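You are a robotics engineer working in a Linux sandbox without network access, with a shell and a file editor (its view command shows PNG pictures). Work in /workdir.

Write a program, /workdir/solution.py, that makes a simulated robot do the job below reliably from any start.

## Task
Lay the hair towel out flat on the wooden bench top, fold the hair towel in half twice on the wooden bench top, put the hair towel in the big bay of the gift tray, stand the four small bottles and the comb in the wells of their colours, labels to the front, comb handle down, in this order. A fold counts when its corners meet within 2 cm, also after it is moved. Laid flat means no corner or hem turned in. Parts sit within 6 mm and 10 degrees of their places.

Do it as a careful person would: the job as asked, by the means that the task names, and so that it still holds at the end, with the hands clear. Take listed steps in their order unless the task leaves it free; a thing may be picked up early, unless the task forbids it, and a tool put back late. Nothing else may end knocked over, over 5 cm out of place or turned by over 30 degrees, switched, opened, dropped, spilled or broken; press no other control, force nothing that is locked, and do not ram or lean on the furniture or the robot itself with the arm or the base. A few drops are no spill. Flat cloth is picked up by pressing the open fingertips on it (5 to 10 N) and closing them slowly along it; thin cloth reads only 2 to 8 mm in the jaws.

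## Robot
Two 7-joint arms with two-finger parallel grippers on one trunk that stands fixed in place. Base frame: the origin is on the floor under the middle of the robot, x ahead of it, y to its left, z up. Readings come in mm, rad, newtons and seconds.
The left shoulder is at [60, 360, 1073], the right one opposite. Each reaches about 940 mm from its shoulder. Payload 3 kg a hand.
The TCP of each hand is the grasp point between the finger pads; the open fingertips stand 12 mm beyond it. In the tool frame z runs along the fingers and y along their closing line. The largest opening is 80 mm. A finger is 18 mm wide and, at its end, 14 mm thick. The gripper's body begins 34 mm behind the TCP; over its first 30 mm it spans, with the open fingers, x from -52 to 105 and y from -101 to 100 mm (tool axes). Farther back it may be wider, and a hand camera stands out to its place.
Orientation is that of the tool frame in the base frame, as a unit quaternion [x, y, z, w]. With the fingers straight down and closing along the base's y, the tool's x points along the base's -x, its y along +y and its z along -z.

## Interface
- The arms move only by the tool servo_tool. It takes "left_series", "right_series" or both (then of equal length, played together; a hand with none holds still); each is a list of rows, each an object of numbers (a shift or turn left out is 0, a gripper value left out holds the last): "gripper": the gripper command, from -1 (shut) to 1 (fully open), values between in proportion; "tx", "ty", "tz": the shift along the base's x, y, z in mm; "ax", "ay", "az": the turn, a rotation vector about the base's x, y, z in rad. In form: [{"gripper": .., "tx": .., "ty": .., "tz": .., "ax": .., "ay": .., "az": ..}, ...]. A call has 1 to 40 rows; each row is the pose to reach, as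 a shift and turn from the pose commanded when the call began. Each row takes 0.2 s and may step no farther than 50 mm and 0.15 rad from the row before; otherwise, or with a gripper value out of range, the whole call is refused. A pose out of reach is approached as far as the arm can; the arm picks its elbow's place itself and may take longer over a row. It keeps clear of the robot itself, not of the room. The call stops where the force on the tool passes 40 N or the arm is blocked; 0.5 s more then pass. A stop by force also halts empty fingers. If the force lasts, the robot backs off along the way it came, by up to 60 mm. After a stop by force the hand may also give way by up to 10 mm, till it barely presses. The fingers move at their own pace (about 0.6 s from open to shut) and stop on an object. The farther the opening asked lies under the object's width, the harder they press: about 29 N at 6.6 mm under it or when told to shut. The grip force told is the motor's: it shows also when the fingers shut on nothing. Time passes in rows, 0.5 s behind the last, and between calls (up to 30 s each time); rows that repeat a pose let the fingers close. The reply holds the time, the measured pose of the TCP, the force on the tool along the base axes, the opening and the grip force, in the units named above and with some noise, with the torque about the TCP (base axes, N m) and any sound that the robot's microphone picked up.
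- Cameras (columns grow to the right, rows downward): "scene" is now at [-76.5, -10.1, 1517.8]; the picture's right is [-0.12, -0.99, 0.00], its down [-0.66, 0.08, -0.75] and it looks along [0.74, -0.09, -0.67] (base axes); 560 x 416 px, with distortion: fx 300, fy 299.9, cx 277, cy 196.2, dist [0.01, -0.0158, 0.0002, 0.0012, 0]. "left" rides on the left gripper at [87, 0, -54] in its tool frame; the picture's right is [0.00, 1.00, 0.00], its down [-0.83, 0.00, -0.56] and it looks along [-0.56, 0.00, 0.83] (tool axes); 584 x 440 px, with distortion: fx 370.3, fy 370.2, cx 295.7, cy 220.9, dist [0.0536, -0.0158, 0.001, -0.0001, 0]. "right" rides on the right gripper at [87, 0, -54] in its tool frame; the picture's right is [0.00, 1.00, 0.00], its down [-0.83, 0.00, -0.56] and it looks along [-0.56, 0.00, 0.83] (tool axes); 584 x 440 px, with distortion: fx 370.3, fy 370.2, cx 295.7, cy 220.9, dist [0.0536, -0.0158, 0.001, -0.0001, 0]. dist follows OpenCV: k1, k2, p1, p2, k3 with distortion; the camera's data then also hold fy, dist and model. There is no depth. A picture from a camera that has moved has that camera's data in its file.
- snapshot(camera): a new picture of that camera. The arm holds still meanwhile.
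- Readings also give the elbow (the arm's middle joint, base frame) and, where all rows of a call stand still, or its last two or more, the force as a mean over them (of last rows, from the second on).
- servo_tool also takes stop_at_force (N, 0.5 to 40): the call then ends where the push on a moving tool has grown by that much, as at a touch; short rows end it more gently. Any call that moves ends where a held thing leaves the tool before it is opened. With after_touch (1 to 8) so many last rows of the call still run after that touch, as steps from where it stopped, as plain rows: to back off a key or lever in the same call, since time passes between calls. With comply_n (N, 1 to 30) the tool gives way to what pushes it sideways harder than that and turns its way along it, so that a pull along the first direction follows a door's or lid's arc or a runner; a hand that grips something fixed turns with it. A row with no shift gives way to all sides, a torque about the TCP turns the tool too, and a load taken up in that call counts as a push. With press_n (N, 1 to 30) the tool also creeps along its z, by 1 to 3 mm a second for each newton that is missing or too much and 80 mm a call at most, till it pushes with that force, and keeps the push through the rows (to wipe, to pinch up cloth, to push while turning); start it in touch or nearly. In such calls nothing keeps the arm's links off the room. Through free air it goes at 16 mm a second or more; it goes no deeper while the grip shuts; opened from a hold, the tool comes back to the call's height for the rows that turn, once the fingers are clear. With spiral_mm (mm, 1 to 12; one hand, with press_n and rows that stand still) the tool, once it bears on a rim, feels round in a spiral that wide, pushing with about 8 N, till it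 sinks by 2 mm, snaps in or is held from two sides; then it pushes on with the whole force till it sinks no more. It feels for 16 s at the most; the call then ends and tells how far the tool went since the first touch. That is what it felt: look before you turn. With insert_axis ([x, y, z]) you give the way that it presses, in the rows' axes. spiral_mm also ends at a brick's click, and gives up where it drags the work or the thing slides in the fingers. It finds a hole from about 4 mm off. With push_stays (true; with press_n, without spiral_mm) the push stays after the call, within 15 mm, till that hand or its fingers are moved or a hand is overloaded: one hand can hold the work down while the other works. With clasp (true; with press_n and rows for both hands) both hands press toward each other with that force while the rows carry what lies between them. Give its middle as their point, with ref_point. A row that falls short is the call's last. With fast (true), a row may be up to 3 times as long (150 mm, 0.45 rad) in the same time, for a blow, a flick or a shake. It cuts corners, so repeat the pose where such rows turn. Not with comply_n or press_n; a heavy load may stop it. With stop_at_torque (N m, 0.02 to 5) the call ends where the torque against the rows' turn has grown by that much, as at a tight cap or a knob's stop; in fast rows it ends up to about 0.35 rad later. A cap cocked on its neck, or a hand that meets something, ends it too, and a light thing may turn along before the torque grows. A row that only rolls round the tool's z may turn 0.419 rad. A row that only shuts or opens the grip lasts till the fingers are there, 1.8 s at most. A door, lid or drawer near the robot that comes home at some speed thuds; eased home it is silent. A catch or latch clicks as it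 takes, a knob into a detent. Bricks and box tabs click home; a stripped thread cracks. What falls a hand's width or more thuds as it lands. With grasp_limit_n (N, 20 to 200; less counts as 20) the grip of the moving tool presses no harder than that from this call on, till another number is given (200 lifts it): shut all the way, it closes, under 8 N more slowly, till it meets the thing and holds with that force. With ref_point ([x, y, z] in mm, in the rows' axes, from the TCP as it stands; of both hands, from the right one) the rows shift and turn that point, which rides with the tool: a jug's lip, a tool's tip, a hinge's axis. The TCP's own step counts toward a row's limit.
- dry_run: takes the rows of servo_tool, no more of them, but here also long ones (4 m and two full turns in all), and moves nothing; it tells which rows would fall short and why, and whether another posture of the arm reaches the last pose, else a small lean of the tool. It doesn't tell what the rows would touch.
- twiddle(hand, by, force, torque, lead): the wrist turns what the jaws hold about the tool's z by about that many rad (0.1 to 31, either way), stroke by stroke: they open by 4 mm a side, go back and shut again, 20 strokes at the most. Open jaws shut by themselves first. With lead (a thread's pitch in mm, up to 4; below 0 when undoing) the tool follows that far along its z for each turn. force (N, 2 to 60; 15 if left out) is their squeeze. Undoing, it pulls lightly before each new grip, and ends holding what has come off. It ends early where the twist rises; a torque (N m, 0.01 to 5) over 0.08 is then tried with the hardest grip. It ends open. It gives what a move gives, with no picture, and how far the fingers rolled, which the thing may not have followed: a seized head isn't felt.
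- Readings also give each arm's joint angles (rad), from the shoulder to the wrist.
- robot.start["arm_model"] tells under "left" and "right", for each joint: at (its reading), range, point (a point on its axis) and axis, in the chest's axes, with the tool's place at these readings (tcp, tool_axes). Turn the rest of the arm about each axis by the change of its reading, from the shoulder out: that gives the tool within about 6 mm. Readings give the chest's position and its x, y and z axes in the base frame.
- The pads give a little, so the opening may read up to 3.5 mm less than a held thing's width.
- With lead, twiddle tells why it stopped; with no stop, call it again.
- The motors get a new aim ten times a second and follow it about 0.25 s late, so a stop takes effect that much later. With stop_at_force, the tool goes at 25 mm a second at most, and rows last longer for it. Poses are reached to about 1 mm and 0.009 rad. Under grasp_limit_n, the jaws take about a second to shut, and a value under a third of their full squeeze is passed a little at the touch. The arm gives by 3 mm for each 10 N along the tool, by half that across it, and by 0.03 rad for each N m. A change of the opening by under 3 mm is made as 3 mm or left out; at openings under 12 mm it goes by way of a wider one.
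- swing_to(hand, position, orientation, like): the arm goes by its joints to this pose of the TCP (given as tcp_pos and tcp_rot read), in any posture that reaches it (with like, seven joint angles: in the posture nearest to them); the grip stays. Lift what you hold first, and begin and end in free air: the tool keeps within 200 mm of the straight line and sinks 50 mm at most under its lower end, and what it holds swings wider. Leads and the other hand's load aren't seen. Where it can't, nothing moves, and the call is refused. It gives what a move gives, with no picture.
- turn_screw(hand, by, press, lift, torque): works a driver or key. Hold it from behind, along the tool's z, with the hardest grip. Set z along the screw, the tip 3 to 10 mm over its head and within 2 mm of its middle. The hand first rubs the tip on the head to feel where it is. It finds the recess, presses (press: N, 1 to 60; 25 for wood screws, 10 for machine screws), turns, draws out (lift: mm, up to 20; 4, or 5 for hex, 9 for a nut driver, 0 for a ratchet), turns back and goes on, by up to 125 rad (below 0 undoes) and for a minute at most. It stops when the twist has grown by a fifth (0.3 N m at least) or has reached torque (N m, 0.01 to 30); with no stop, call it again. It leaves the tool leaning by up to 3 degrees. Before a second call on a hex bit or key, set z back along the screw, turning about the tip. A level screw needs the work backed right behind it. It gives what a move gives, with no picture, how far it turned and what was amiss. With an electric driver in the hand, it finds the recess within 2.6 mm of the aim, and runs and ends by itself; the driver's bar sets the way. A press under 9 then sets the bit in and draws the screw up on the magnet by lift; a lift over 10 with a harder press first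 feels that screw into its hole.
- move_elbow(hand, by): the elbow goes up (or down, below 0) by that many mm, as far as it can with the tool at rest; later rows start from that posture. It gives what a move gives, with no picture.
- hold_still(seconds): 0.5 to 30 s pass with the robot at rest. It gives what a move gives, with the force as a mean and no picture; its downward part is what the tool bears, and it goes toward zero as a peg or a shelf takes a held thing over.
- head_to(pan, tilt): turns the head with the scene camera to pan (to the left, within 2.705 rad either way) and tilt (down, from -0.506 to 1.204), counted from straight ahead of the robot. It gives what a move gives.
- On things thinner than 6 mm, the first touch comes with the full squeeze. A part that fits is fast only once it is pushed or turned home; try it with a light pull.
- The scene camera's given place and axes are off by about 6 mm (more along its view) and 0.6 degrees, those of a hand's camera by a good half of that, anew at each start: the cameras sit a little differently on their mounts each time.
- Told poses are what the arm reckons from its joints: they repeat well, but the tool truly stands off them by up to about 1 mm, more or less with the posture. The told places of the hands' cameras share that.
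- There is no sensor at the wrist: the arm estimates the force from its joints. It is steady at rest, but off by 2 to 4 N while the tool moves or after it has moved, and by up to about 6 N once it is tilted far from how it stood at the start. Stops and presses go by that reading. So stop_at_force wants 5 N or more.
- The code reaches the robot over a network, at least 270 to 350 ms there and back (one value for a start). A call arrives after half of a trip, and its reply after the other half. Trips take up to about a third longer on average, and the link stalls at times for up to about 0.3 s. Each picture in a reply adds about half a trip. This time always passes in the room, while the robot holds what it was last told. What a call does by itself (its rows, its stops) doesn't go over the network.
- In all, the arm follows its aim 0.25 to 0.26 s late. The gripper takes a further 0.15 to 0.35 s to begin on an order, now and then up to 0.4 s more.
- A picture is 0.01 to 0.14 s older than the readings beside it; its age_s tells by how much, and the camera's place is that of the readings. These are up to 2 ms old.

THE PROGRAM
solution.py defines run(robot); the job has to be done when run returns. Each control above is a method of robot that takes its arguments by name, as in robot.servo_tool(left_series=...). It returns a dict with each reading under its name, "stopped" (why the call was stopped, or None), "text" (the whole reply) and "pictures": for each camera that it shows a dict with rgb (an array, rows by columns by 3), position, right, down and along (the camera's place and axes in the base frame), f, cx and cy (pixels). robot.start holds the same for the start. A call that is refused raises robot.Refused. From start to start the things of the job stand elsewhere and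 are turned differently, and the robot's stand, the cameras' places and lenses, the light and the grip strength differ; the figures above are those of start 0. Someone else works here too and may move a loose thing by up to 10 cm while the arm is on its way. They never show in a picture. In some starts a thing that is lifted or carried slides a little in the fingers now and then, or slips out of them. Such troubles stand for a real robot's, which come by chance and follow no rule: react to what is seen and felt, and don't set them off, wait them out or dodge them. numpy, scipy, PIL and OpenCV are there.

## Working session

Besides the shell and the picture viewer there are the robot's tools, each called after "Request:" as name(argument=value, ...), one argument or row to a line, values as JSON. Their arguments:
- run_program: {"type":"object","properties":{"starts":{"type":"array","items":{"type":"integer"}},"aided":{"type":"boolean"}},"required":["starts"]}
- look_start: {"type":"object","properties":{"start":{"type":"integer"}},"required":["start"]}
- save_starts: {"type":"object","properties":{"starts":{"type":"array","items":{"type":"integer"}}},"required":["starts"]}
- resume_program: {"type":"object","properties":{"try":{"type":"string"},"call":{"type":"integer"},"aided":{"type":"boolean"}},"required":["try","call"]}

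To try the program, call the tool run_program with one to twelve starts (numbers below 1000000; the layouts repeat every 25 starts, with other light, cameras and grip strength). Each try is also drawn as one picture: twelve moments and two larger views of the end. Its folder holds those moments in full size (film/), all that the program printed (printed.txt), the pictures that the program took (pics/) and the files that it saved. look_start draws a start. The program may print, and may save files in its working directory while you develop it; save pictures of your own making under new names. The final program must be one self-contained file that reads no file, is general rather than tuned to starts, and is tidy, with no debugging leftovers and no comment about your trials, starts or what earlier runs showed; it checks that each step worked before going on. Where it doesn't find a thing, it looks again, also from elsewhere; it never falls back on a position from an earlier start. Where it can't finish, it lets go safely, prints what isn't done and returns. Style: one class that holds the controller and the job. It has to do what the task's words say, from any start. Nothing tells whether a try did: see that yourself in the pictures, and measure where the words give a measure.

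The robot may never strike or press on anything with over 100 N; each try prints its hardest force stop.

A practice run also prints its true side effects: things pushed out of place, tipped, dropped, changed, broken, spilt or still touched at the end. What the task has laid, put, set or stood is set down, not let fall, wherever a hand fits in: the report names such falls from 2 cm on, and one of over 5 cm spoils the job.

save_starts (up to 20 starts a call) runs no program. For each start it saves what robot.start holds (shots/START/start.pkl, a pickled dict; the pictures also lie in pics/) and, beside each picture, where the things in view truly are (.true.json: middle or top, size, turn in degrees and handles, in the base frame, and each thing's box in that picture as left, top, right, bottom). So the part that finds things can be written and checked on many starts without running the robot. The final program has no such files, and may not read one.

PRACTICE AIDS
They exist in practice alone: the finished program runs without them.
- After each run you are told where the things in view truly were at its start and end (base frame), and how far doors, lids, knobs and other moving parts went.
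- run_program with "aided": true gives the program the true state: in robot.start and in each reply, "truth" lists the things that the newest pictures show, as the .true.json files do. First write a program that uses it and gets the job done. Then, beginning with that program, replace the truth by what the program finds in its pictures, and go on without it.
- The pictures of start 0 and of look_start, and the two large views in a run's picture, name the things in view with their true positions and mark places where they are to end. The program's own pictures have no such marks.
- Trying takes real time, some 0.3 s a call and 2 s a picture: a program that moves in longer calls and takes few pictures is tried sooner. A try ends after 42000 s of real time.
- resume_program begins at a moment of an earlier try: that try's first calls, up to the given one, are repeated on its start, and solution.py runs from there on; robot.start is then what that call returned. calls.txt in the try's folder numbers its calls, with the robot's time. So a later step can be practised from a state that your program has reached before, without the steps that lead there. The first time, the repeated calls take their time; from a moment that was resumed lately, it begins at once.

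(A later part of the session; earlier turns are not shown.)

```bash
cd /workdir && cat src/g_items.py src/h_job.py
```

```text
    # ------------------------------------------------------------ finding the bottles and the comb

    def in_well(self, pose):
        offset = (pose.at - self.tray.at) @ self.tray.axes
        return upright(pose) and abs(offset[0] - WELL_X) < 12 and abs(offset[1]) < 100 and offset[2] < 18

    def as_shown(self, item, pose):
        return sunk(item) if self.in_well(pose) or (item is COMB and upright(pose)) else item

    def leanings(self, item, at):
        """The ways in which an item can stand, or lean on the rim, in a well."""
        axes = seats(item, self.tray)[0].axes
        leans = product((0, -7, 7, -13, 13), (0, -7, 7)) if item is COMB else [(0, 0)]
        return [nudged(Pose(at, axes @ turn((0, 0, 1), spin)), vec(-y / 5, x / 5, 0, x, y, 0))
                for x, y in leans for spin in ((0, 180) if item.squareness > 2 else (0,))]

    def overlook(self, y):
        """Two pictures of the part of the bench that lies y to the left of the tray, and its bounds."""
        middle = vec(650., self.tray.at[1] + y, BENCH + 30)
        pictures = [self.look_at(middle, 480., 0., 15.), self.look_at(middle, 430., 70., 0.)]
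        return pictures, (FRONT - 10, middle[1] - 230), (900, middle[1] + 165)

    def find_items(self, items, known):
        """The poses of the items that can be found; known ones are kept unless the pictures speak against them."""
        pictures, low, high = self.overlook(-270.)
        poses = {}
        for item in items:
            if item in known:
                pose, merit = best_fit(self.as_shown(item, known[item]), [known[item]], pictures, (1, 1, 0, 0, 0, 0))
                if not low[1] < known[item].at[1] < high[1] or (merit > FOUND and norm(pose.at - known[item].at) < 4):
                    poses[item] = known[item]
                    continue
                print('  not kept', item.name, _f(pose.at - known[item].at), _f(merit))
            pose, merit = search_item(item, pictures, low, high)
            print('  search', item.name, _f(pose.at), _f(pose.axes[:, 2]), _f(heading(pose.axes[:, 0])), _f(merit))
            if merit < FOUND or not upright(pose):
                pose = (merit > FOUND / 2 and self.inspect(item, pose)) or self.hunt(item)
            if pose:
                poses[item] = pose
        return poses

    def hunt(self, item):
        """Looks all over the bench and the tray for an item that is not where it was thought to be."""
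        for y in (-270., 60., 390., -560.):
            pictures, low, high = self.overlook(y)
            fits = [search_item(item, pictures, low, high, (10, 28, 46)),
                    best_fit(sunk(item), self.leanings(item, seats(item, self.tray)[0].at), pictures, (2, 2, 0, 2, 2, 0))]
            for pose, merit in sorted(fits, key=lambda fit: -fit[1]):
                print('  hunt', item.name, _f(pose.at), _f(pose.axes[:, 2]), _f(merit))
                if merit > FOUND / 2 and (pose := self.inspect(item, pose)):
                    return pose
        return None

    def close_views(self, pose, yaws):
        target = placed(pose, vec(0, 0, 50))
        target[2] = max(target[2], BENCH + 60)
        return [self.look_at(target, 260., yaw, -5.) for yaw in sorted(yaws, key=lambda yaw: abs(yaw - self.yaw('right')))]

    def inspect(self, item, pose):
        """An item's pose from close views, a round bottle's x out of its print; None if it is not there."""
        in_well, shown, flat = self.in_well(pose), self.as_shown(item, pose), item.squareness > 2
        pictures = self.close_views(pose, (-10., 75.) if shown is item else (-30., 45.))
        lean = 3. * (shown is not item or not upright(pose))
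        guesses = self.leanings(item, pose.at) if in_well else lookalikes(item, pose)
        pose, merit = best_fit(shown, guesses, pictures, (4, 4, 4 * (item is not COMB or shown is item), lean, lean, 8 * flat))
        floor = min(BENCH + vec(*([BAY[2]] if in_well else [0, BOARD])), key=lambda z: abs(z - pose.at[2]))
        if upright(pose) and abs(floor - pose.at[2]) < 4.5:
            pose, merit = best_fit(shown, [Pose(vec(*pose.at[:2], floor), pose.axes)], pictures, (4, 4, 0, lean, lean, 5 * flat))
        sure = angle = 0.
        if merit > FOUND and not flat:
            angle, sure = print_angle(item, pose, pictures)
            if (abs(angle) > 5 if in_well else sure < 8):
                print('  more views', _f(angle), _f(sure))
                angle, sure = print_angle(item, pose, pictures + self.close_views(pose, (-60., 10.) if in_well else (-60., 130.)))
            if sure > 6 or not in_well:
                pose = nudged(pose, vec(0, 0, 0, 0, 0, angle))
        print('  inspect', item.name, _f(pose.at), _f(pose.axes[:, 2] * 57.3), _f(heading(pose.axes[:, 0])), _f(merit), _f(sure), _f(angle), self.tr(item))
        if in_well:
            tray, _, support = fit_tray(self.tray, pictures, reaches=(8., 4.))
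            if support < TRAY_SUPPORT or norm(seats(item, tray)[0].at - seats(item, self.tray)[0].at) > 2.5:
                self.measure_tray()
        return pose if merit > FOUND else None

    def seated(self, item, pose):
        return any(norm(placed(pose, vec(0, 0, 55)) - placed(seat, vec(0, 0, 55))) < 5.5
                   and np.degrees(Rotation.from_matrix(seat.axes.T @ pose.axes).magnitude()) < 8
                   for seat in seats(item, self.tray))

    # ------------------------------------------------------------ moving them

    @staticmethod
    def holding(pose, grip, rise=0., gap=None):
        """The right hand's aim for a grip on an item in a pose."""
        return Aim(placed(pose, grip.at) + (0, 0, rise), *yaw_and_tilt('right', pose.axes @ grip.axes), gap)

    def held_pose(self, grip):
        axes = self.axes('right') @ grip.axes.T
        return Pose(self.tcp('right') - axes @ grip.at, axes)

    def grip_on(self, pose):
        return Pose((self.tcp('right') - pose.at) @ pose.axes, pose.axes.T @ self.axes('right'))

    def here(self):
        return Aim(self.tcp('right'), self.yaw('right'), self.tilt('right'))

    def rise(self):
        """Lifts the right hand over all the things, as straight up as its reach allows."""
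        self.go({'right': way_down(self.here(), CLEAR + 50)[-2::-1]}, step=30.)

    def pick_up(self, transfer, pose):
        """Grips an item as planned; returns the grip that the hand truly has on it."""
        item, grip, gap = transfer.item, transfer.grip, transfer.width + 14
        aim, body = self.holding(pose, grip), hull(item, pose)
        tips = lowest(aim.at[None], tool_axes(aim.yaw, aim.tilt)[None], FINGER, gap / 2)[0]
        self.go({'right': way_down(self.holding(pose, grip, body[:, 2].max() + 10 - tips, gap), CLEAR + 50)}, rest=1)
        picture = self.picture('right')
        seen, merit = best_fit(self.as_shown(item, pose), [pose], [picture], 1.5 * (np.abs(np.r_[pose.axes[2], 1, 1, 1]) < 0.7))
        print('  hover', item.name, _f(seen.at - pose.at), _f(merit), _f(in_view(picture, project(picture, body)).mean()), self.tr(item))
        gone = merit < FOUND / (1 + 2 * len(self.failed[item])) and in_view(picture, project(picture, body)).mean() > 0.4
        if gone or (merit > FOUND and norm(seen.at - pose.at) > 4.5):
            raise Setback(f'the {item.name} is not where it was')
        stopped = self.move({'right': aim}, step=20., rest=2, stop_at_force=10.)
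        if norm(self.tcp('right') - aim.at) > 7:
            raise Setback(stopped or f'the hand does not get to the {item.name}')
        reached = self.grip_on(pose)
        self.call('servo_tool', right_series=[{'gripper': -1.}] * 2, grasp_limit_n=40. if item is COMB else 25.)
        print('  shut', _f(self.gap('right')), _f(transfer.width), _f(self.state['right_grip_force']), _f(reached.at - grip.at))
        if not -min(4.5, transfer.width / 4) < self.gap('right') - transfer.width < 3:
            self.release(transfer.width)
            raise Setback(f'the fingers missed the {item.name}')
        # The pads bring the item to the middle between them, and square to them.
        closing = grip.axes[:, 1]
        twist = Rotation.from_matrix(reached.axes @ grip.axes.T).as_rotvec() @ closing
        return Pose(reached.at + closing * (closing @ (grip.at - reached.at)), turn(closing, np.degrees(twist)) @ grip.axes)

    def release(self, width=0.):
        self.call('servo_tool', right_series=[{'gripper': (max(width, self.gap('right')) + 13) / 40. - 1}] * 3)

    def check_grip(self, item, grip, picture):
        """The grip as a picture of the held item shows it, for the item may have slid down between the pads."""
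        pose = self.held_pose(grip)
        seen, merit = best_fit(item, [pose], [picture], (1, 1, 0, 0.3, 0.3, 0))
        slid, rival = best_fit(item, [pose._replace(at=pose.at - (0, 0, drop)) for drop in range(5, 40, 5)],
                               [picture], (0.7, 0.7, 1.5, 0.5, 0.5, 0))
        print('  held', item.name, _f(seen.at - pose.at), _f((seen.axes[:, 2] - pose.axes[:, 2]) * 57.3), _f(merit), 'slid', _f(slid.at - pose.at),
              _f((slid.axes[:, 2] - pose.axes[:, 2]) * 57.3), _f(rival), _f(pose.at), _f(self.gap('right')), self.tr(item))
        if rival > max(1.3 * merit, FOUND):
            return self.grip_on(slid)
        return self.grip_on(seen) if merit > FOUND else grip

    def lower(self, aim):
        """Lowers the hand gently to an aim, or until what it holds rests on something."""
        stopped = self.move({'right': aim}, step=2.5, stop_at_force=6.)
        if self.gap('right') < 2:
            raise Setback(stopped or 'the fingers are empty')

    def insert(self, item, grip, seat):
        """Brings the held item over its well, as the hand's camera sees the two, and stands it in there."""
        for attempt in range(3):
            self.move({'right': self.holding(seat, grip, 36.)}, step=5., rest=2, stop_at_force=8.)
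            picture = self.picture('right')
            believed = self.holding(seat, grip).at
            grip = self.check_grip(item, grip, picture)
            tray, _, support = fit_tray(self.tray, [picture], reaches=(8., 4.))
            if support > TRAY_SUPPORT / 2:
                seat = min(seats(item, tray), key=lambda other: norm(other.axes - seat.axes))
            print('  tray', _f(seat.at), _f(support))
            # One picture is about as good as what was known before, so a small difference is split.
            aim = self.holding(seat, grip)
            if attempt == 0 and norm(aim.at - believed) < 4:
                aim = aim._replace(at=(aim.at + believed) / 2)
            self.lower([aim._replace(at=aim.at + (0, 0, rise)) for rise in (32, 31, 30, -1)])
            print('  down', _f(self.held_pose(grip).at - seat.at), _f(self.state['right_ft_force']))
            if self.held_pose(grip).at[2] < seat.at[2] + 12:
                return
        raise Setback(f'the {item.name} does not go in')

    def way_to(self, item, grip, goal, obstacles):
        """The aims that take the held item to over a pose."""
        load = hull(item, Pose(-grip.at @ grip.axes, grip.axes.T))
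        start, end = self.here(), self.holding(goal, grip, 60.)
        way = low_way(start, end, load, self.gap('right'), obstacles)
        way = way_down(start, way[0].at[2])[-3::-2] + way[1:-1] + way_down(end, way[-1].at[2])[::2]
        print('  way', ' '.join('%d,%d,%d' % tuple(aim.at - (0, 0, grip.at[2])) for aim in way[1::2]))
        return way

    def set_down(self, way, grip, pose):
        self.go({'right': way}, step=35.)
        self.lower(self.holding(pose, grip, -1.))
        self.release()

    def transfer(self, transfer, pose, obstacles):
        """Takes an item from where it is to the goal; if that fails, it is put back."""
        item, goal = transfer.item, transfer.goal
        grip = self.pick_up(transfer, pose)
        try:
            way = self.way_to(item, grip, goal, obstacles)
            first = 1 + next((k for k, aim in enumerate(way[:-3]) if norm((aim.at - way[0].at)[:2]) > 70), 1)
            self.go({'right': way[:first]}, step=35., rest=1)
            seen = self.check_grip(item, grip, self.picture('right'))
            if norm(seen.at - grip.at) > 9 and len(self.failed[item]) < 4:
                grip = seen
                raise Setback(f'the {item.name} has slid in the fingers')
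            if self.in_well(goal):
                self.go({'right': way[first:]}, step=35.)
                self.insert(item, grip, goal)
                self.release()
            else:
                self.set_down(way[first:], grip, goal)
        except Setback:
            if self.gap('right') > 2:
                self.set_down(self.way_to(item, grip, pose, obstacles), grip, pose)
            raise

    def next_transfer(self, loose):
        """The best move, for an item that has just been looked at closely; grips that failed count against it."""
        inspected = set()
        while choice := plan_transfers(loose, self.settled, self.tray):
            item = choice[0].item
            if item in inspected:
                return min(choice, key=lambda transfer: transfer.cost + 8 * sum(
                    norm(transfer.grip.axes - grip.axes) < 0.5 for grip in self.failed[item]) ** 2)
            inspected.add(item)
            self.note(loose, item, self.inspect(item, loose[item]) or self.hunt(item))
        return None

    def note(self, loose, item, pose):
        """Takes note of where an item has been seen, if it has."""
        del loose[item]
        if pose and self.seated(item, pose):
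            self.settled.add(item)
        elif pose:
            loose[item] = pose

    def stand_items(self):
        """Stands every item in its well."""
        loose, idle = {}, 0
        for _ in range(24):
            if len(self.settled) == len(ITEMS) or idle == 3:
                return
            transfer = None
            try:
                loose = self.find_items([item for item in ITEMS if item not in self.settled], loose)
                transfer = self.next_transfer(loose)
                if transfer is None:
                    idle += 1
                    continue
                item = transfer.item
                print('PLAN', item.name, _f(transfer.cost), _f(transfer.width), _f(transfer.grip.at), _f(self.holding(loose[item], transfer.grip)), _f(self.holding(transfer.goal, transfer.grip)))
                others = [hull(other, loose.get(other) or seats(other, self.tray)[0]) for other in {*loose, *self.settled} - {item}]
                self.transfer(transfer, loose[item], np.vstack([self.tray.at, *others]))
                self.rise()
                self.note(loose, item, self.inspect(item, transfer.goal))
            except Setback as setback:
                print(f'Standing the things in their wells: {setback}.')
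                if transfer:
                    self.failed[transfer.item].append(transfer.grip)
                self.withdraw()

    # ------------------------------------------------------------ the whole job

    def withdraw(self):
        """Lifts the right hand off the things, after lowering whatever it still holds until that rests."""
        if self.state['right_grip_force'] > 5 and self.gap('right') > 2:
            self.move({'right': self.shifted('right', vec(0, 0, BENCH + 15 - self.tcp('right')[2]))}, step=5., stop_at_force=6.)
            self.release()
        self.move({'right': way_down(self.here(), CLEAR + 50)[-2::-1]}, step=30.)

    def prepare(self):
        """Finds the tray, and how the hands' cameras sit."""
        self.glance_at_tray()
        self.calibrate('right')
        self.measure_tray()
        self.park('right')
        self.calibrate('left')

    def run(self):
        """Does the job, and tells what is left undone."""
        packed = False
        try:
            self.prepare()
            self.pack_towel()
            packed = True
            self.stand_items()
        except Setback as setback:
            print(f'Giving up: {setback}.')
        try:
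            self.put_down() if self.cloth else self.withdraw()
            self.park(*HANDS)
        except Setback as setback:
            print(f'Clearing the hands: {setback}.')
        undone = ['the towel is not folded and in the bay'] * (not packed)
        undone += [f'the {item.name} is not in its well' for item in ITEMS if item not in self.settled]
        print(f"Not done: {', '.join(undone)}." if undone else 'Done.')
```

Request:
run_program(
  starts=[500],
  aided=true,
)

```text
start 500: the program ran to its end; ended at 846 s after 381 calls; force stops 0; side effects: gift shampoo on the floor; picture: runs/047_start500/film.png
truly, at the start (base frame, mm): hair towel middle [697.0, -17.0, 808.0], its own corners [[811.0, -5.0, 783.0], [679.0, -41.0, 783.0], [643.0, 95.0, 783.0], [702.0, -101.0, 783.0]], 21% lying open; wooden bench top top [770.0, -250.0, 780.0], turned -90.0 degrees; big bay of the gift tray top [667.0, -340.0, 784.0], turned -90.0 degrees; mini shampoo middle [574.0, -681.0, 833.0], turned 14.0 degrees; mini conditioner middle [628.0, -595.0, 841.0], turned -105.0 degrees; hair oil middle [719.0, -581.0, 821.0], turned 129.0 degrees; hair serum middle [568.0, -615.0, 833.0], turned -90.0 degrees; comb middle [568.0, -559.0, 855.0], turned -90.0 degrees
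truly, at the end (base frame, mm): hair towel middle [697.0, -16.0, 808.0], its own corners [[811.0, -5.0, 783.0], [679.0, -41.0, 783.0], [643.0, 95.0, 783.0], [703.0, -101.0, 783.0]], 21% lying open; wooden bench top top [770.0, -250.0, 780.0], turned -90.0 degrees; big bay of the gift tray top [667.0, -340.0, 784.0], turned -90.0 degrees; mini conditioner middle [833.0, -314.0, 837.0], turned -92.0 degrees; hair oil middle [833.0, -357.0, 825.0], turned -1.0 degrees; hair serum middle [833.0, -393.0, 829.0], turned -179.0 degrees; comb middle [835.0, -427.0, 852.0], turned 0.0 degrees; kit board middle [600.0, -555.0, 795.0], turned -90.0 degrees
truly, parts that move: flip lid turns from 0 (shut) to 165 (open) degrees: 0 at the start, 0 to 0 on the way, 0 at the end; flip lid turns from 0 (shut) to 165 (open) degrees: 0 at the start, 0 to 0 on the way, 0 at the end; flip lid turns from 0 (shut) to 165 (open) degrees: 0 at the start, 0 to 0 on the way, 0 at the end; flip lid turns from 0 (shut) to 165 (open) degrees: 0 at the start, 0 to 0 on the way, 0 at the end
```

```bash
cd /workdir && cut -c1-260 runs/047_start500/log.txt
```

```text
  traysupport 0.68
#13 t30 measure_tray [] -> None | w 80.1 80.1 | 
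  search serum [568.8, -616.2, 788.8] [0.0, 0.0, 1.0] 0.00 0.23
  search hair oil [720.0, -582.2, 779.6] [0.0, 0.0, 1.0] 0.00 0.50
  search shampoo [574.2, -681.7, 778.9] [0.0, 0.0, 1.0] -76.20 0.38
  search conditioner [628.4, -596.7, 788.2] [0.0, 0.0, 1.0] 165.95 0.62
  search comb [568.5, -555.7, 788.0] [0.0, 0.0, 1.0] -178.20 0.52
  inspect hair oil [720.1, -582.6, 780.0] [0.0, 0.0, 57.3] -48.89 0.46 12.19 -48.89 | T [719.0, -581.0] z780.0 y129.0 t0
PLAN hair oil 0.00 28 [0.0, 0.0, 55.0] [[720.1, -582.6, 835.0] -33.89 [0.0, 0.0] None] [[833.8, -358.3, 839.0] 14.94 [0.0, 0.0] None]
  hover hair oil [-0.8, -0.8, 0.0] 0.41 1.00 | T [719.0, -581.0] z780.0 y129.0 t0
  shut 27.30 28 23.10 [0.3, 0.1, -0.0]
  way 720,-582,842 743,-537,842 765,-492,842 788,-447,842 811,-403,842 834,-358,844 834,-358,844
  held hair oil [0.8, -2.5, -0.0] [-0.6, 0.3, -0.0] 0.36 slid [-0.5, -2.1, -5.6] [-0.1, 0.2, 0.0] 0.20 [753.7, -515.2, 841.8] 27.30 | T [752.0, -515.0] z841.0 y143.0 t1
DROPPED at [777.5, -470.9, 897.8]
#29 t68 transfer  -> !! dropped for practice | w 80.1 0.0 | 
Standing the things in their wells: dropped for practice.
  not kept hair oil [-2.0, -3.2, 0.0] 0.01
  search hair oil [760.8, -504.8, 792.4] [-0.5, -0.9, 0.0] -117.20 0.57
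  inspect hair oil [760.9, -504.6, 793.0] [-25.5, -51.3, 1.2] -26.52 0.53 31.60 86.68 | T [742.0, -539.0] z779.0 y153.0 t90
  inspect hair oil [760.9, -504.6, 793.2] [-25.5, -51.3, 1.2] -26.49 0.53 32.89 -0.19 | T [742.0, -539.0] z779.0 y153.0 t90
  inspect shampoo [574.6, -682.5, 780.0] [0.0, 0.0, 57.3] -76.89 0.64 0.00 0.00 | T [574.0, -681.0] z780.0 y14.0 t0
PLAN hair oil 153.28 28 [-0.1, 1.2, 55.0] [[736.4, -553.8, 795.6] 63.55 [-3.7, 0.5] None] [[655.3, -126.0, 795.1] 0.00 [0.0, 3.5] None]
  hover hair oil [0.6, -0.1, -0.0] 0.30 1.00 | T [742.0, -539.0] z779.0 y153.0 t90
  shut 27.00 28 22.20 [-0.2, 0.7, 0.7]
  way 736,-554,803 776,-520,803 817,-485,803 799,-438,803 776,-390,802 754,-342,802 732,-294,802 710,-246,802 687,-198,802 665,-150,802 654,-126,801
   #51 stopped stopped in row 4 (right hand): the held thing left the tool; the commanded pose is now the measured one
#51 t113 transfer  -> !! stopped in row 4 (right hand): the held thing left the tool; | w 80.1 0.0 | 
Standing the things in their wells: stopped in row 4 (right hand): the held thing left the tool; the commanded pose is now the measured one.
  not kept hair oil [-1.1, 0.6, 1.4] 0.00
  search hair oil [749.2, -526.1, 792.7] [-0.5, -0.9, 0.0] -113.01 0.59
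  inspect hair oil [749.7, -525.8, 792.7] [-25.7, -51.2, 1.2] -27.07 0.53 28.66 72.59 | T [730.0, -561.0] z776.0 y153.0 t90
  inspect shampoo [574.5, -682.6, 780.0] [0.0, 0.0, 57.3] -77.22 0.63 0.00 0.00 | T [574.0, -681.0] z780.0 y14.0 t0
PLAN shampoo 6.21 37.00 [0.0, 0.0, 78.0] [[574.5, -682.6, 858.0] 102.78 [0.0, 0.0] None] [[833.9, -265.3, 862.0] -0.06 [0.0, 0.0] None]
  hover shampoo [0.6, 1.2, 0.0] 0.48 1.00 | T [574.0, -681.0] z780.0 y14.0 t0
  shut 36.90 37.00 23.10 [0.1, -0.4, 0.5]
  way 573,-682,842 629,-682,842 684,-681,842 703,-629,842 721,-577,842 740,-525,842 759,-473,842 777,-421,842 796,-369,842 815,-317,842 833,-265,844 833,-265,844
DROPPED at [658.2, -682.2, 920.8]
  way 657,-683,892 616,-682,842 574,-682,842 574,-682,840
#72 t162 transfer  -> !! the fingers are empty | w 80.1 0.0 | 
Standing the things in their wells: the fingers are empty.
  not kept shampoo [1.6, -5.9, 0.0] 0.11
  search shampoo [594.1, -684.3, 799.2] [-1.0, -0.1, -0.0] -82.38 0.76
  inspect shampoo [593.5, -684.0, 797.7] [-56.7, -8.2, 0.9] -81.63 0.75 0.00 0.00 | T [540.0, -690.0] z779.0 y98.0 t90
  inspect conditioner [628.8, -596.2, 788.0] [0.0, 0.0, 57.3] 166.28 0.75 0.00 0.00 | T [628.0, -595.0] z788.0 y-105.0 t0
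PLAN conditioner 14.22 37.00 [0.0, 0.0, 78.0] [[628.8, -596.2, 866.0] 166.28 [0.0, 0.0] None] [[833.9, -314.3, 862.0] 179.94 [0.0, 0.0] None]
  hover conditioner [0.0, 1.9, 0.0] 0.68 1.00 | T [628.0, -595.0] z788.0 y-105.0 t0
  shut 36.90 37.00 23.70 [0.0, -0.6, -0.3]
  way 628,-595,842 671,-560,842 713,-524,842 740,-477,842 766,-431,842 793,-384,842 820,-337,842 833,-314,844
  held conditioner [-1.6, 0.9, 0.0] [0.7, 0.1, -0.0] 0.83 slid [-1.4, 1.0, -4.7] [0.9, -0.1, -0.0] 0.59 [692.5, -542.2, 842.2] 36.90 | T [691.0, -542.0] z842.0 y-102.0 t0
  held conditioner [-1.8, 1.0, 0.0] [0.6, 0.3, -0.0] 0.87 slid [0.2, 1.1, -7.1] [-0.8, 0.2, -0.0] 0.59 [833.7, -313.3, 820.4] 36.90 | T [832.0, -314.0] z820.0 y-91.0 t0
  tray [832.6, -312.5, 784.0] 0.70
  down [0.2, -0.7, 0.2] [-2.00 -0.50 -0.10]
#96 t215 transfer  -> None | w 80.1 50.1 | 
  inspect conditioner [835.4, -315.0, 784.0] [-1.0, -0.4, 57.3] 179.93 0.69 0.00 0.00 | T [834.0, -314.0] z784.0 y-92.0 t0
  inspect serum [568.7, -616.3, 788.0] [0.0, 0.0, 57.3] -89.20 0.51 18.76 -89.20 | T [568.0, -615.0] z788.0 y-90.0 t0
PLAN serum 2.66 20 [0.0, 0.0, 64.0] [[568.7, -616.3, 852.0] 135.80 [-5.4, 5.2] None] [[833.8, -393.1, 848.0] 44.94 [5.3, 5.3] None]
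  hover serum [0.1, 2.2, 0.0] 0.35 1.00 | T [568.0, -615.0] z788.0 y-90.0 t0
  shut 19.20 20 22.30 [0.1, -0.8, 0.4]
  way 567,-616,859 619,-616,842 671,-616,842 703,-580,842 732,-538,842 761,-496,842 790,-455,842 819,-413,842 834,-392,844
DROPPED at [645.6, -616.5, 906.5]
#115 t259 transfer  -> !! dropped for practice | w 80.1 0.0 | 
Standing the things in their wells: dropped for practice.
  not kept serum [2.1, -0.0, 0.0] 0.01
  search serum [627.3, -617.7, 788.9] [0.0, 0.0, 1.0] 0.00 0.46
  inspect serum [627.6, -617.7, 788.0] [0.0, 0.0, 57.3] 76.70 0.51 18.07 76.70 | T [627.0, -617.0] z788.0 y-103.0 t0
  inspect shampoo [593.5, -683.8, 798.0] [-56.7, -8.2, 0.9] -81.62 0.76 0.00 0.00 | T [540.0, -690.0] z779.0 y98.0 t90
PLAN serum 0.00 20 [0.0, 0.0, 64.0] [[627.6, -617.7, 852.0] 121.70 [0.0, 0.0] None] [[833.8, -393.1, 848.0] 44.94 [0.0, 0.0] None]
  hover serum [0.3, 1.9, 0.0] 0.36 1.00 | T [627.0, -617.0] z788.0 y-103.0 t0
  shut 19.20 20 21.90 [-0.4, 0.2, -0.6]
  way 627,-618,842 667,-584,842 707,-550,842 739,-511,842 771,-472,842 802,-432,842 833,-393,844 833,-393,844
  held serum [1.3, 2.8, -0.0] [-0.3, -0.2, -0.0] 0.27 slid [1.7, 0.7, -5.6] [0.0, -0.3, 0.0] 0.12 [687.3, -567.3, 842.2] 19.20 | T [687.0, -566.0] z842.0 y-122.0 t1
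  held serum [3.6, 0.1, 0.0] [-0.6, 0.5, -0.0] 0.44 slid [2.3, -1.2, -5.2] [-0.9, -0.2, -0.0] 0.25 [834.0, -394.0, 819.8] 19.20 | T [835.0, -394.0] z820.0 y-180.0 t1
  tray [834.3, -393.1, 784.0] 0.65
  down [1.1, 0.4, -0.0] [-0.70 -1.50 0.90]
#139 t310 transfer  -> None | w 80.1 32.1 | 
  inspect serum [834.9, -393.7, 784.0] [-1.1, -0.2, 57.3] -179.42 0.57 18.06 0.65 | T [833.0, -393.0] z784.0 y-179.0 t0
  inspect hair oil [749.7, -525.8, 792.7] [-25.9, -51.1, 1.2] -27.21 0.55 31.11 -0.35 | T [730.0, -561.0] z776.0 y153.0 t90
  inspect shampoo [593.2, -683.9, 798.1] [-56.7, -8.2, 1.0] -81.66 0.75 0.00 0.00 | T [540.0, -690.0] z779.0 y98.0 t90
PLAN hair oil 157.01 28 [-0.2, 0.8, 55.0] [[724.9, -574.8, 794.7] 63.15 [-2.9, 0.1] None] [[655.3, -126.0, 794.6] 0.00 [0.0, 2.6] None]
  hover hair oil [0.8, 0.4, -0.2] 0.28 1.00 | T [730.0, -561.0] z776.0 y153.0 t90
  shut 27.00 28 22.20 [0.0, -0.1, 0.1]
  way 724,-574,802 716,-522,802 708,-469,802 700,-416,802 692,-363,802 683,-310,801 675,-258,801 667,-205,801 659,-152,801 655,-125,800
  held hair oil [1.6, -1.3, 0.6] [-0.2, 0.1, -0.2] 0.17 slid [0.2, 1.0, -11.3] [0.0, -0.0, -0.7] 0.13 [745.7, -452.2, 856.1] 27.00 | T [721.0, -484.0] z839.0 y142.0 t90
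#165 t367 transfer  -> None | w 80.1 40.2 | 
  inspect hair oil [712.3, -128.5, 793.4] [-57.3, -1.4, 1.2] -89.27 0.53 34.54 -11.87 | T [671.0, -129.0] z775.0 y91.0 t90
  inspect hair oil [712.8, -128.3, 792.6] [-57.3, -1.6, 1.1] -89.05 0.53 34.20 1.25 | T [671.0, -129.0] z775.0 y91.0 t90
  inspect shampoo [593.3, -684.3, 798.0] [-56.7, -8.0, 0.9] -81.80 0.74 0.00 0.00 | T [540.0, -690.0] z779.0 y98.0 t90
PLAN hair oil 82.83 18 [-1.3, 2.4, 79.1] [[633.8, -130.5, 796.9] 182.16 [36.4, -0.5] None] [[595.2, -128.6, 859.1] 90.00 [-0.0, 52.5] None]
  hover hair oil [-1.1, 1.8, 1.0] 0.42 1.00 | T [671.0, -129.0] z775.0 y91.0 t90
  shut 17.40 18 22.10 [0.0, -0.1, 0.3]
  way 633,-130,783 629,-130,791 624,-130,800 620,-129,811 616,-129,821 612,-129,831 607,-129,838 603,-128,842 599,-128,843 595,-128,843 595,-128,840
  held hair oil [-0.1, 1.3, -1.5] [-0.0, 0.0, -0.2] 0.35 slid [0.2, 1.1, -2.6] [0.0, 0.2, 1.2] 0.35 [713.1, -128.7, 858.2] 17.40 | T [672.0, -130.0] z841.0 y91.0 t90
   #190 stopped stopped in row 25 (right hand): the force on the tool changed by as much as was asked; the commanded pose now 
#191 t428 transfer  -> None | w 80.1 30.3 | 
  inspect hair oil [595.0, -129.0, 780.0] [0.0, 0.0, 57.3] 153.20 0.45 21.77 3.20 | T [594.0, -128.0] z780.0 y-28.0 t0
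  inspect hair oil [595.1, -128.9, 780.0] [0.0, 0.0, 57.3] 152.33 0.46 11.99 -0.87 | T [594.0, -128.0] z780.0 y-28.0 t0
  inspect shampoo [593.1, -683.9, 798.4] [-56.7, -8.2, 1.0] -81.62 0.72 0.00 0.00 | T [540.0, -690.0] z779.0 y98.0 t90
PLAN hair oil 5.54 18 [0.0, 0.0, 79.0] [[595.1, -128.9, 859.0] 62.33 [3.5, 6.6] None] [[833.8, -358.3, 863.0] 89.94 [0.0, 7.5] None]
  hover hair oil [0.7, 0.7, 0.0] 0.39 1.00 | T [594.0, -128.0] z780.0 y-28.0 t0
  shut 17.40 18 22.70 [-0.5, 0.0, 0.4]
  way 595,-129,842 635,-162,842 675,-196,842 711,-232,842 746,-268,842 781,-304,901 816,-340,901 833,-358,872
  held hair oil [2.4, 1.9, -0.0] [-0.2, -0.7, -0.0] 0.31 slid [0.9, -0.4, -5.2] [0.1, -0.9, -0.0] 0.14 [655.3, -180.4, 841.5] 17.40 | T [655.0, -179.0] z842.0 y-22.0 t0
  held hair oil [0.6, 0.6, 0.0] [0.5, 0.9, -0.0] 0.22 slid [0.4, -2.0, -5.7] [0.7, 0.9, -0.0] 0.17 [833.4, -358.4, 819.5] 17.40 | T [833.0, -358.0] z820.0 y0.0 t0
  tray [834.3, -357.2, 784.0] 0.42
  down [-0.2, 0.3, 0.0] [-0.70 0.50 -1.90]
#219 t490 transfer  -> None | w 80.1 30.3 | 
  inspect hair oil [835.6, -358.2, 784.0] [-1.5, -0.0, 57.3] 179.70 0.47 21.13 -0.24 | T [833.0, -357.0] z784.0 y0.0 t0
  inspect shampoo [593.3, -684.0, 797.9] [-56.7, -8.2, 0.8] -81.68 0.74 0.00 0.00 | T [540.0, -690.0] z779.0 y98.0 t90
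PLAN shampoo 159.06 23.00 [0.0, 0.0, 78.0] [[516.1, -695.1, 799.1] 8.26 [0.4, -8.6] None] [[632.3, -126.0, 798.5] 0.00 [0.0, 0.0] None]
  hover shampoo [0.1, -0.9, 0.1] 0.63 0.98 | T [540.0, -690.0] z779.0 y98.0 t90
  shut 22.80 23.00 22.80 [0.1, 0.0, 0.3]
  way 515,-695,835 570,-695,835 624,-695,817 626,-641,817 626,-587,817 627,-533,817 628,-478,782 628,-424,782 629,-370,782 629,-316,782 630,-261,782 631,-207,782 631,-153,782 631,-125,781
   #237 stopped stopped in row 5 (right hand): the held thing left the tool; the commanded pose is now the measured one
   #237 heard: thud
  way 538,-695,837 523,-695,783 515,-695,781
#239 t533 transfer  -> !! the fingers are empty | w 80.1 0.0 | 
Standing the things in their wells: the fingers are empty.
  not kept shampoo [-0.1, 0.5, 0.3] 0.00
  search shampoo [571.8, -446.3, 791.0] [0.0, 0.0, 1.0] -89.18 0.07
  hunt shampoo [677.0, -446.3, 837.6] [-1.0, -0.0, -0.0] 0.11
  inspect shampoo [672.8, -448.7, 849.2] [-57.3, 0.2, -0.7] -90.36 0.08 0.00 0.00 | T [-53.0, -831.0] z-1.0 y118.0 t90
  hunt shampoo [835.6, -266.2, 784.0] [-0.1, 0.0, 1.0] 0.09
  hunt shampoo [839.6, -256.5, 808.1] [-1.0, -0.0, 0.0] 0.18
  inspect shampoo [843.3, -257.9, 810.8] [-57.3, 0.2, 0.1] -89.63 0.15 0.00 0.00 | T [-53.0, -831.0] z-1.0 y118.0 t90
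  hunt shampoo [838.2, -265.2, 784.1] [-0.1, -0.1, 1.0] 0.10
  hunt shampoo [550.5, -172.2, 827.8] [0.1, -1.0, 0.0] 0.08
  hunt shampoo [833.9, -265.3, 784.0] [0.0, 0.0, 1.0] 0.00
  hunt shampoo [750.6, -955.7, 831.7] [0.9, 0.4, -0.0] 0.01
  hunt shampoo [833.9, -265.3, 784.0] [0.0, 0.0, 1.0] 0.00
  inspect comb [568.5, -556.9, 788.0] [-0.2, -0.0, 57.3] -178.52 0.66 0.00 0.00 | T [568.0, -559.0] z788.0 y-90.0 t0
PLAN comb 2.09 6.00 [0.0, -5.0, 112.0] [[568.0, -552.0, 900.0] -88.52 [0.2, 0.0] None] [[828.8, -427.3, 896.0] -0.06 [0.0, 0.0] None]
  hover comb [-1.4, 1.7, -0.0] 0.39 1.00 | T [568.0, -559.0] z788.0 y-90.0 t0
  shut 6.00 6.00 32.90 [0.1, 0.1, -0.1]
  way 567,-552,842 605,-534,842 642,-516,842 679,-498,842 717,-480,842 754,-462,842 791,-445,842 828,-427,844 828,-427,844
  held comb [-1.4, -1.0, -0.0] [-0.2, -0.0, -0.0] 0.56 slid [-1.1, -1.5, -1.1] [-0.3, 0.1, -0.0] 0.55 [645.1, -520.1, 842.3] 6.00 | T [645.0, -521.0] z842.0 y-63.0 t0
  held comb [-1.2, -2.1, -0.0] [-0.0, 0.0, -0.0] 0.29 slid [0.2, -2.1, -2.5] [0.0, -0.0, 0.0] 0.28 [834.1, -426.7, 820.4] 6.00 | T [834.0, -427.0] z820.0 y0.0 t0
  tray [833.6, -427.7, 784.0] 0.64
   #282 stopped stopped in row 17 (right hand): the force on the tool changed by as much as was asked; the commanded pose now 
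  down [-0.4, -1.0, 0.3] [-2.60 0.90 1.00]
#283 t630 transfer  -> None | w 80.1 18.9 | 
  inspect comb [833.1, -428.4, 784.0] [-0.3, -0.0, 57.3] -90.12 0.43 0.00 0.00 | T [835.0, -427.0] z784.0 y0.0 t0
  search shampoo [576.1, -467.3, 812.0] [0.0, 0.0, 1.0] -91.82 0.07
  hunt shampoo [835.8, -266.2, 784.0] [-0.0, 0.0, 1.0] 0.13
  inspect shampoo [831.2, -268.5, 788.8] [1.1, -2.7, 57.2] 13.56 0.11 0.00 0.00 | T [-53.0, -831.0] z-1.0 y118.0 t90
  hunt shampoo [681.7, -445.9, 836.5] [-1.0, -0.0, 0.0] 0.10
  hunt shampoo [844.0, -270.1, 804.5] [-1.0, 0.0, -0.1] 0.18
  inspect shampoo [846.4, -269.0, 802.8] [-56.1, 3.7, -11.0] -135.33 0.14 0.00 0.00 | T [-53.0, -831.0] z-1.0 y118.0 t90
  hunt shampoo [836.7, -267.0, 784.0] [-0.0, -0.1, 1.0] 0.09
  hunt shampoo [559.3, -177.1, 824.9] [-0.0, -1.0, 0.0] 0.08
  hunt shampoo [833.9, -265.3, 784.0] [0.0, 0.0, 1.0] 0.00
  hunt shampoo [818.7, -914.6, 773.6] [0.0, 0.0, 1.0] 0.01
  hunt shampoo [833.9, -265.3, 784.0] [0.0, 0.0, 1.0] 0.00
  search shampoo [563.6, -454.4, 781.3] [-0.1, 1.0, 0.2] -94.60 0.11
  inspect shampoo [563.1, -452.6, 770.6] [-1.4, 55.0, 16.2] -118.60 0.09 0.00 0.00 | T [-53.0, -831.0] z-1.0 y118.0 t90
  hunt shampoo [571.5, -446.3, 837.5] [1.0, 0.0, -0.0] 0.10
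  inspect shampoo [568.8, -441.8, 840.5] [57.3, -0.0, -0.0] 89.80 0.07 0.00 0.00 | T [-53.0, -831.0] z-1.0 y118.0 t90
  hunt shampoo [835.7, -266.1, 784.0] [-0.1, 0.0, 1.0] 0.10
  inspect shampoo [831.6, -267.8, 784.0] [1.9, -3.0, 57.2] 6.17 0.11 0.00 0.00 | T [-53.0, -831.0] z-1.0 y118.0 t90
  hunt shampoo [852.7, -253.6, 789.8] [-1.0, -0.2, 0.1] 0.18
  inspect shampoo [847.3, -257.0, 798.2] [-56.8, -5.7, -4.4] 178.44 0.13 0.00 0.00 | T [-53.0, -831.0] z-1.0 y118.0 t90
  hunt shampoo [837.3, -265.2, 784.0] [-0.0, -0.1, 1.0] 0.10
  hunt shampoo [549.7, -182.1, 807.4] [0.1, -1.0, 0.0] 0.08
  hunt shampoo [833.9, -265.3, 784.0] [0.0, 0.0, 1.0] 0.00
  hunt shampoo [882.0, -850.5, 787.9] [-0.4, -0.9, 0.2] 0.02
  hunt shampoo [833.9, -265.3, 784.0] [0.0, 0.0, 1.0] 0.00
  search shampoo [712.2, -447.2, 770.6] [-0.2, 1.0, -0.0] 27.18 0.06
  hunt shampoo [543.0, -446.4, 837.0] [1.0, -0.0, 0.0] 0.12
  inspect shampoo [542.4, -442.1, 838.1] [57.3, -0.0, 0.2] 90.65 0.08 0.00 0.00 | T [-53.0, -831.0] z-1.0 y118.0 t90
  hunt shampoo [835.9, -266.3, 784.0] [-0.1, 0.0, 1.0] 0.09
  hunt shampoo [860.9, -253.0, 781.4] [-1.0, -0.0, -0.1] 0.18
  inspect shampoo [857.2, -259.6, 786.0] [-57.3, 0.3, -1.7] 108.80 0.15 0.00 0.00 | T [-53.0, -831.0] z-1.0 y118.0 t90
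  hunt shampoo [844.6, -260.6, 783.8] [0.0, 0.0, 1.0] 0.03
  hunt shampoo [551.1, -184.7, 828.0] [0.1, -1.0, 0.0] 0.09
  hunt shampoo [833.9, -265.3, 784.0] [0.0, 0.0, 1.0] 0.00
  hunt shampoo [816.8, -914.8, 775.3] [0.0, 0.0, 1.0] 0.01
  hunt shampoo [833.9, -265.3, 784.0] [0.0, 0.0, 1.0] 0.00
END ['shampoo'] ['| T [833.0, -393.0] z784.0 y-179.0 t0', '| T [833.0, -357.0] z784.0 y-1.0 t0', '| T [-53.0, -831.0] z-1.0 y118.0 t90', '| T [833.0, -314.0] z784.0 y-92.0 t0', '| T [835.0, -427.0] z784.0 y0.0 t0']
```

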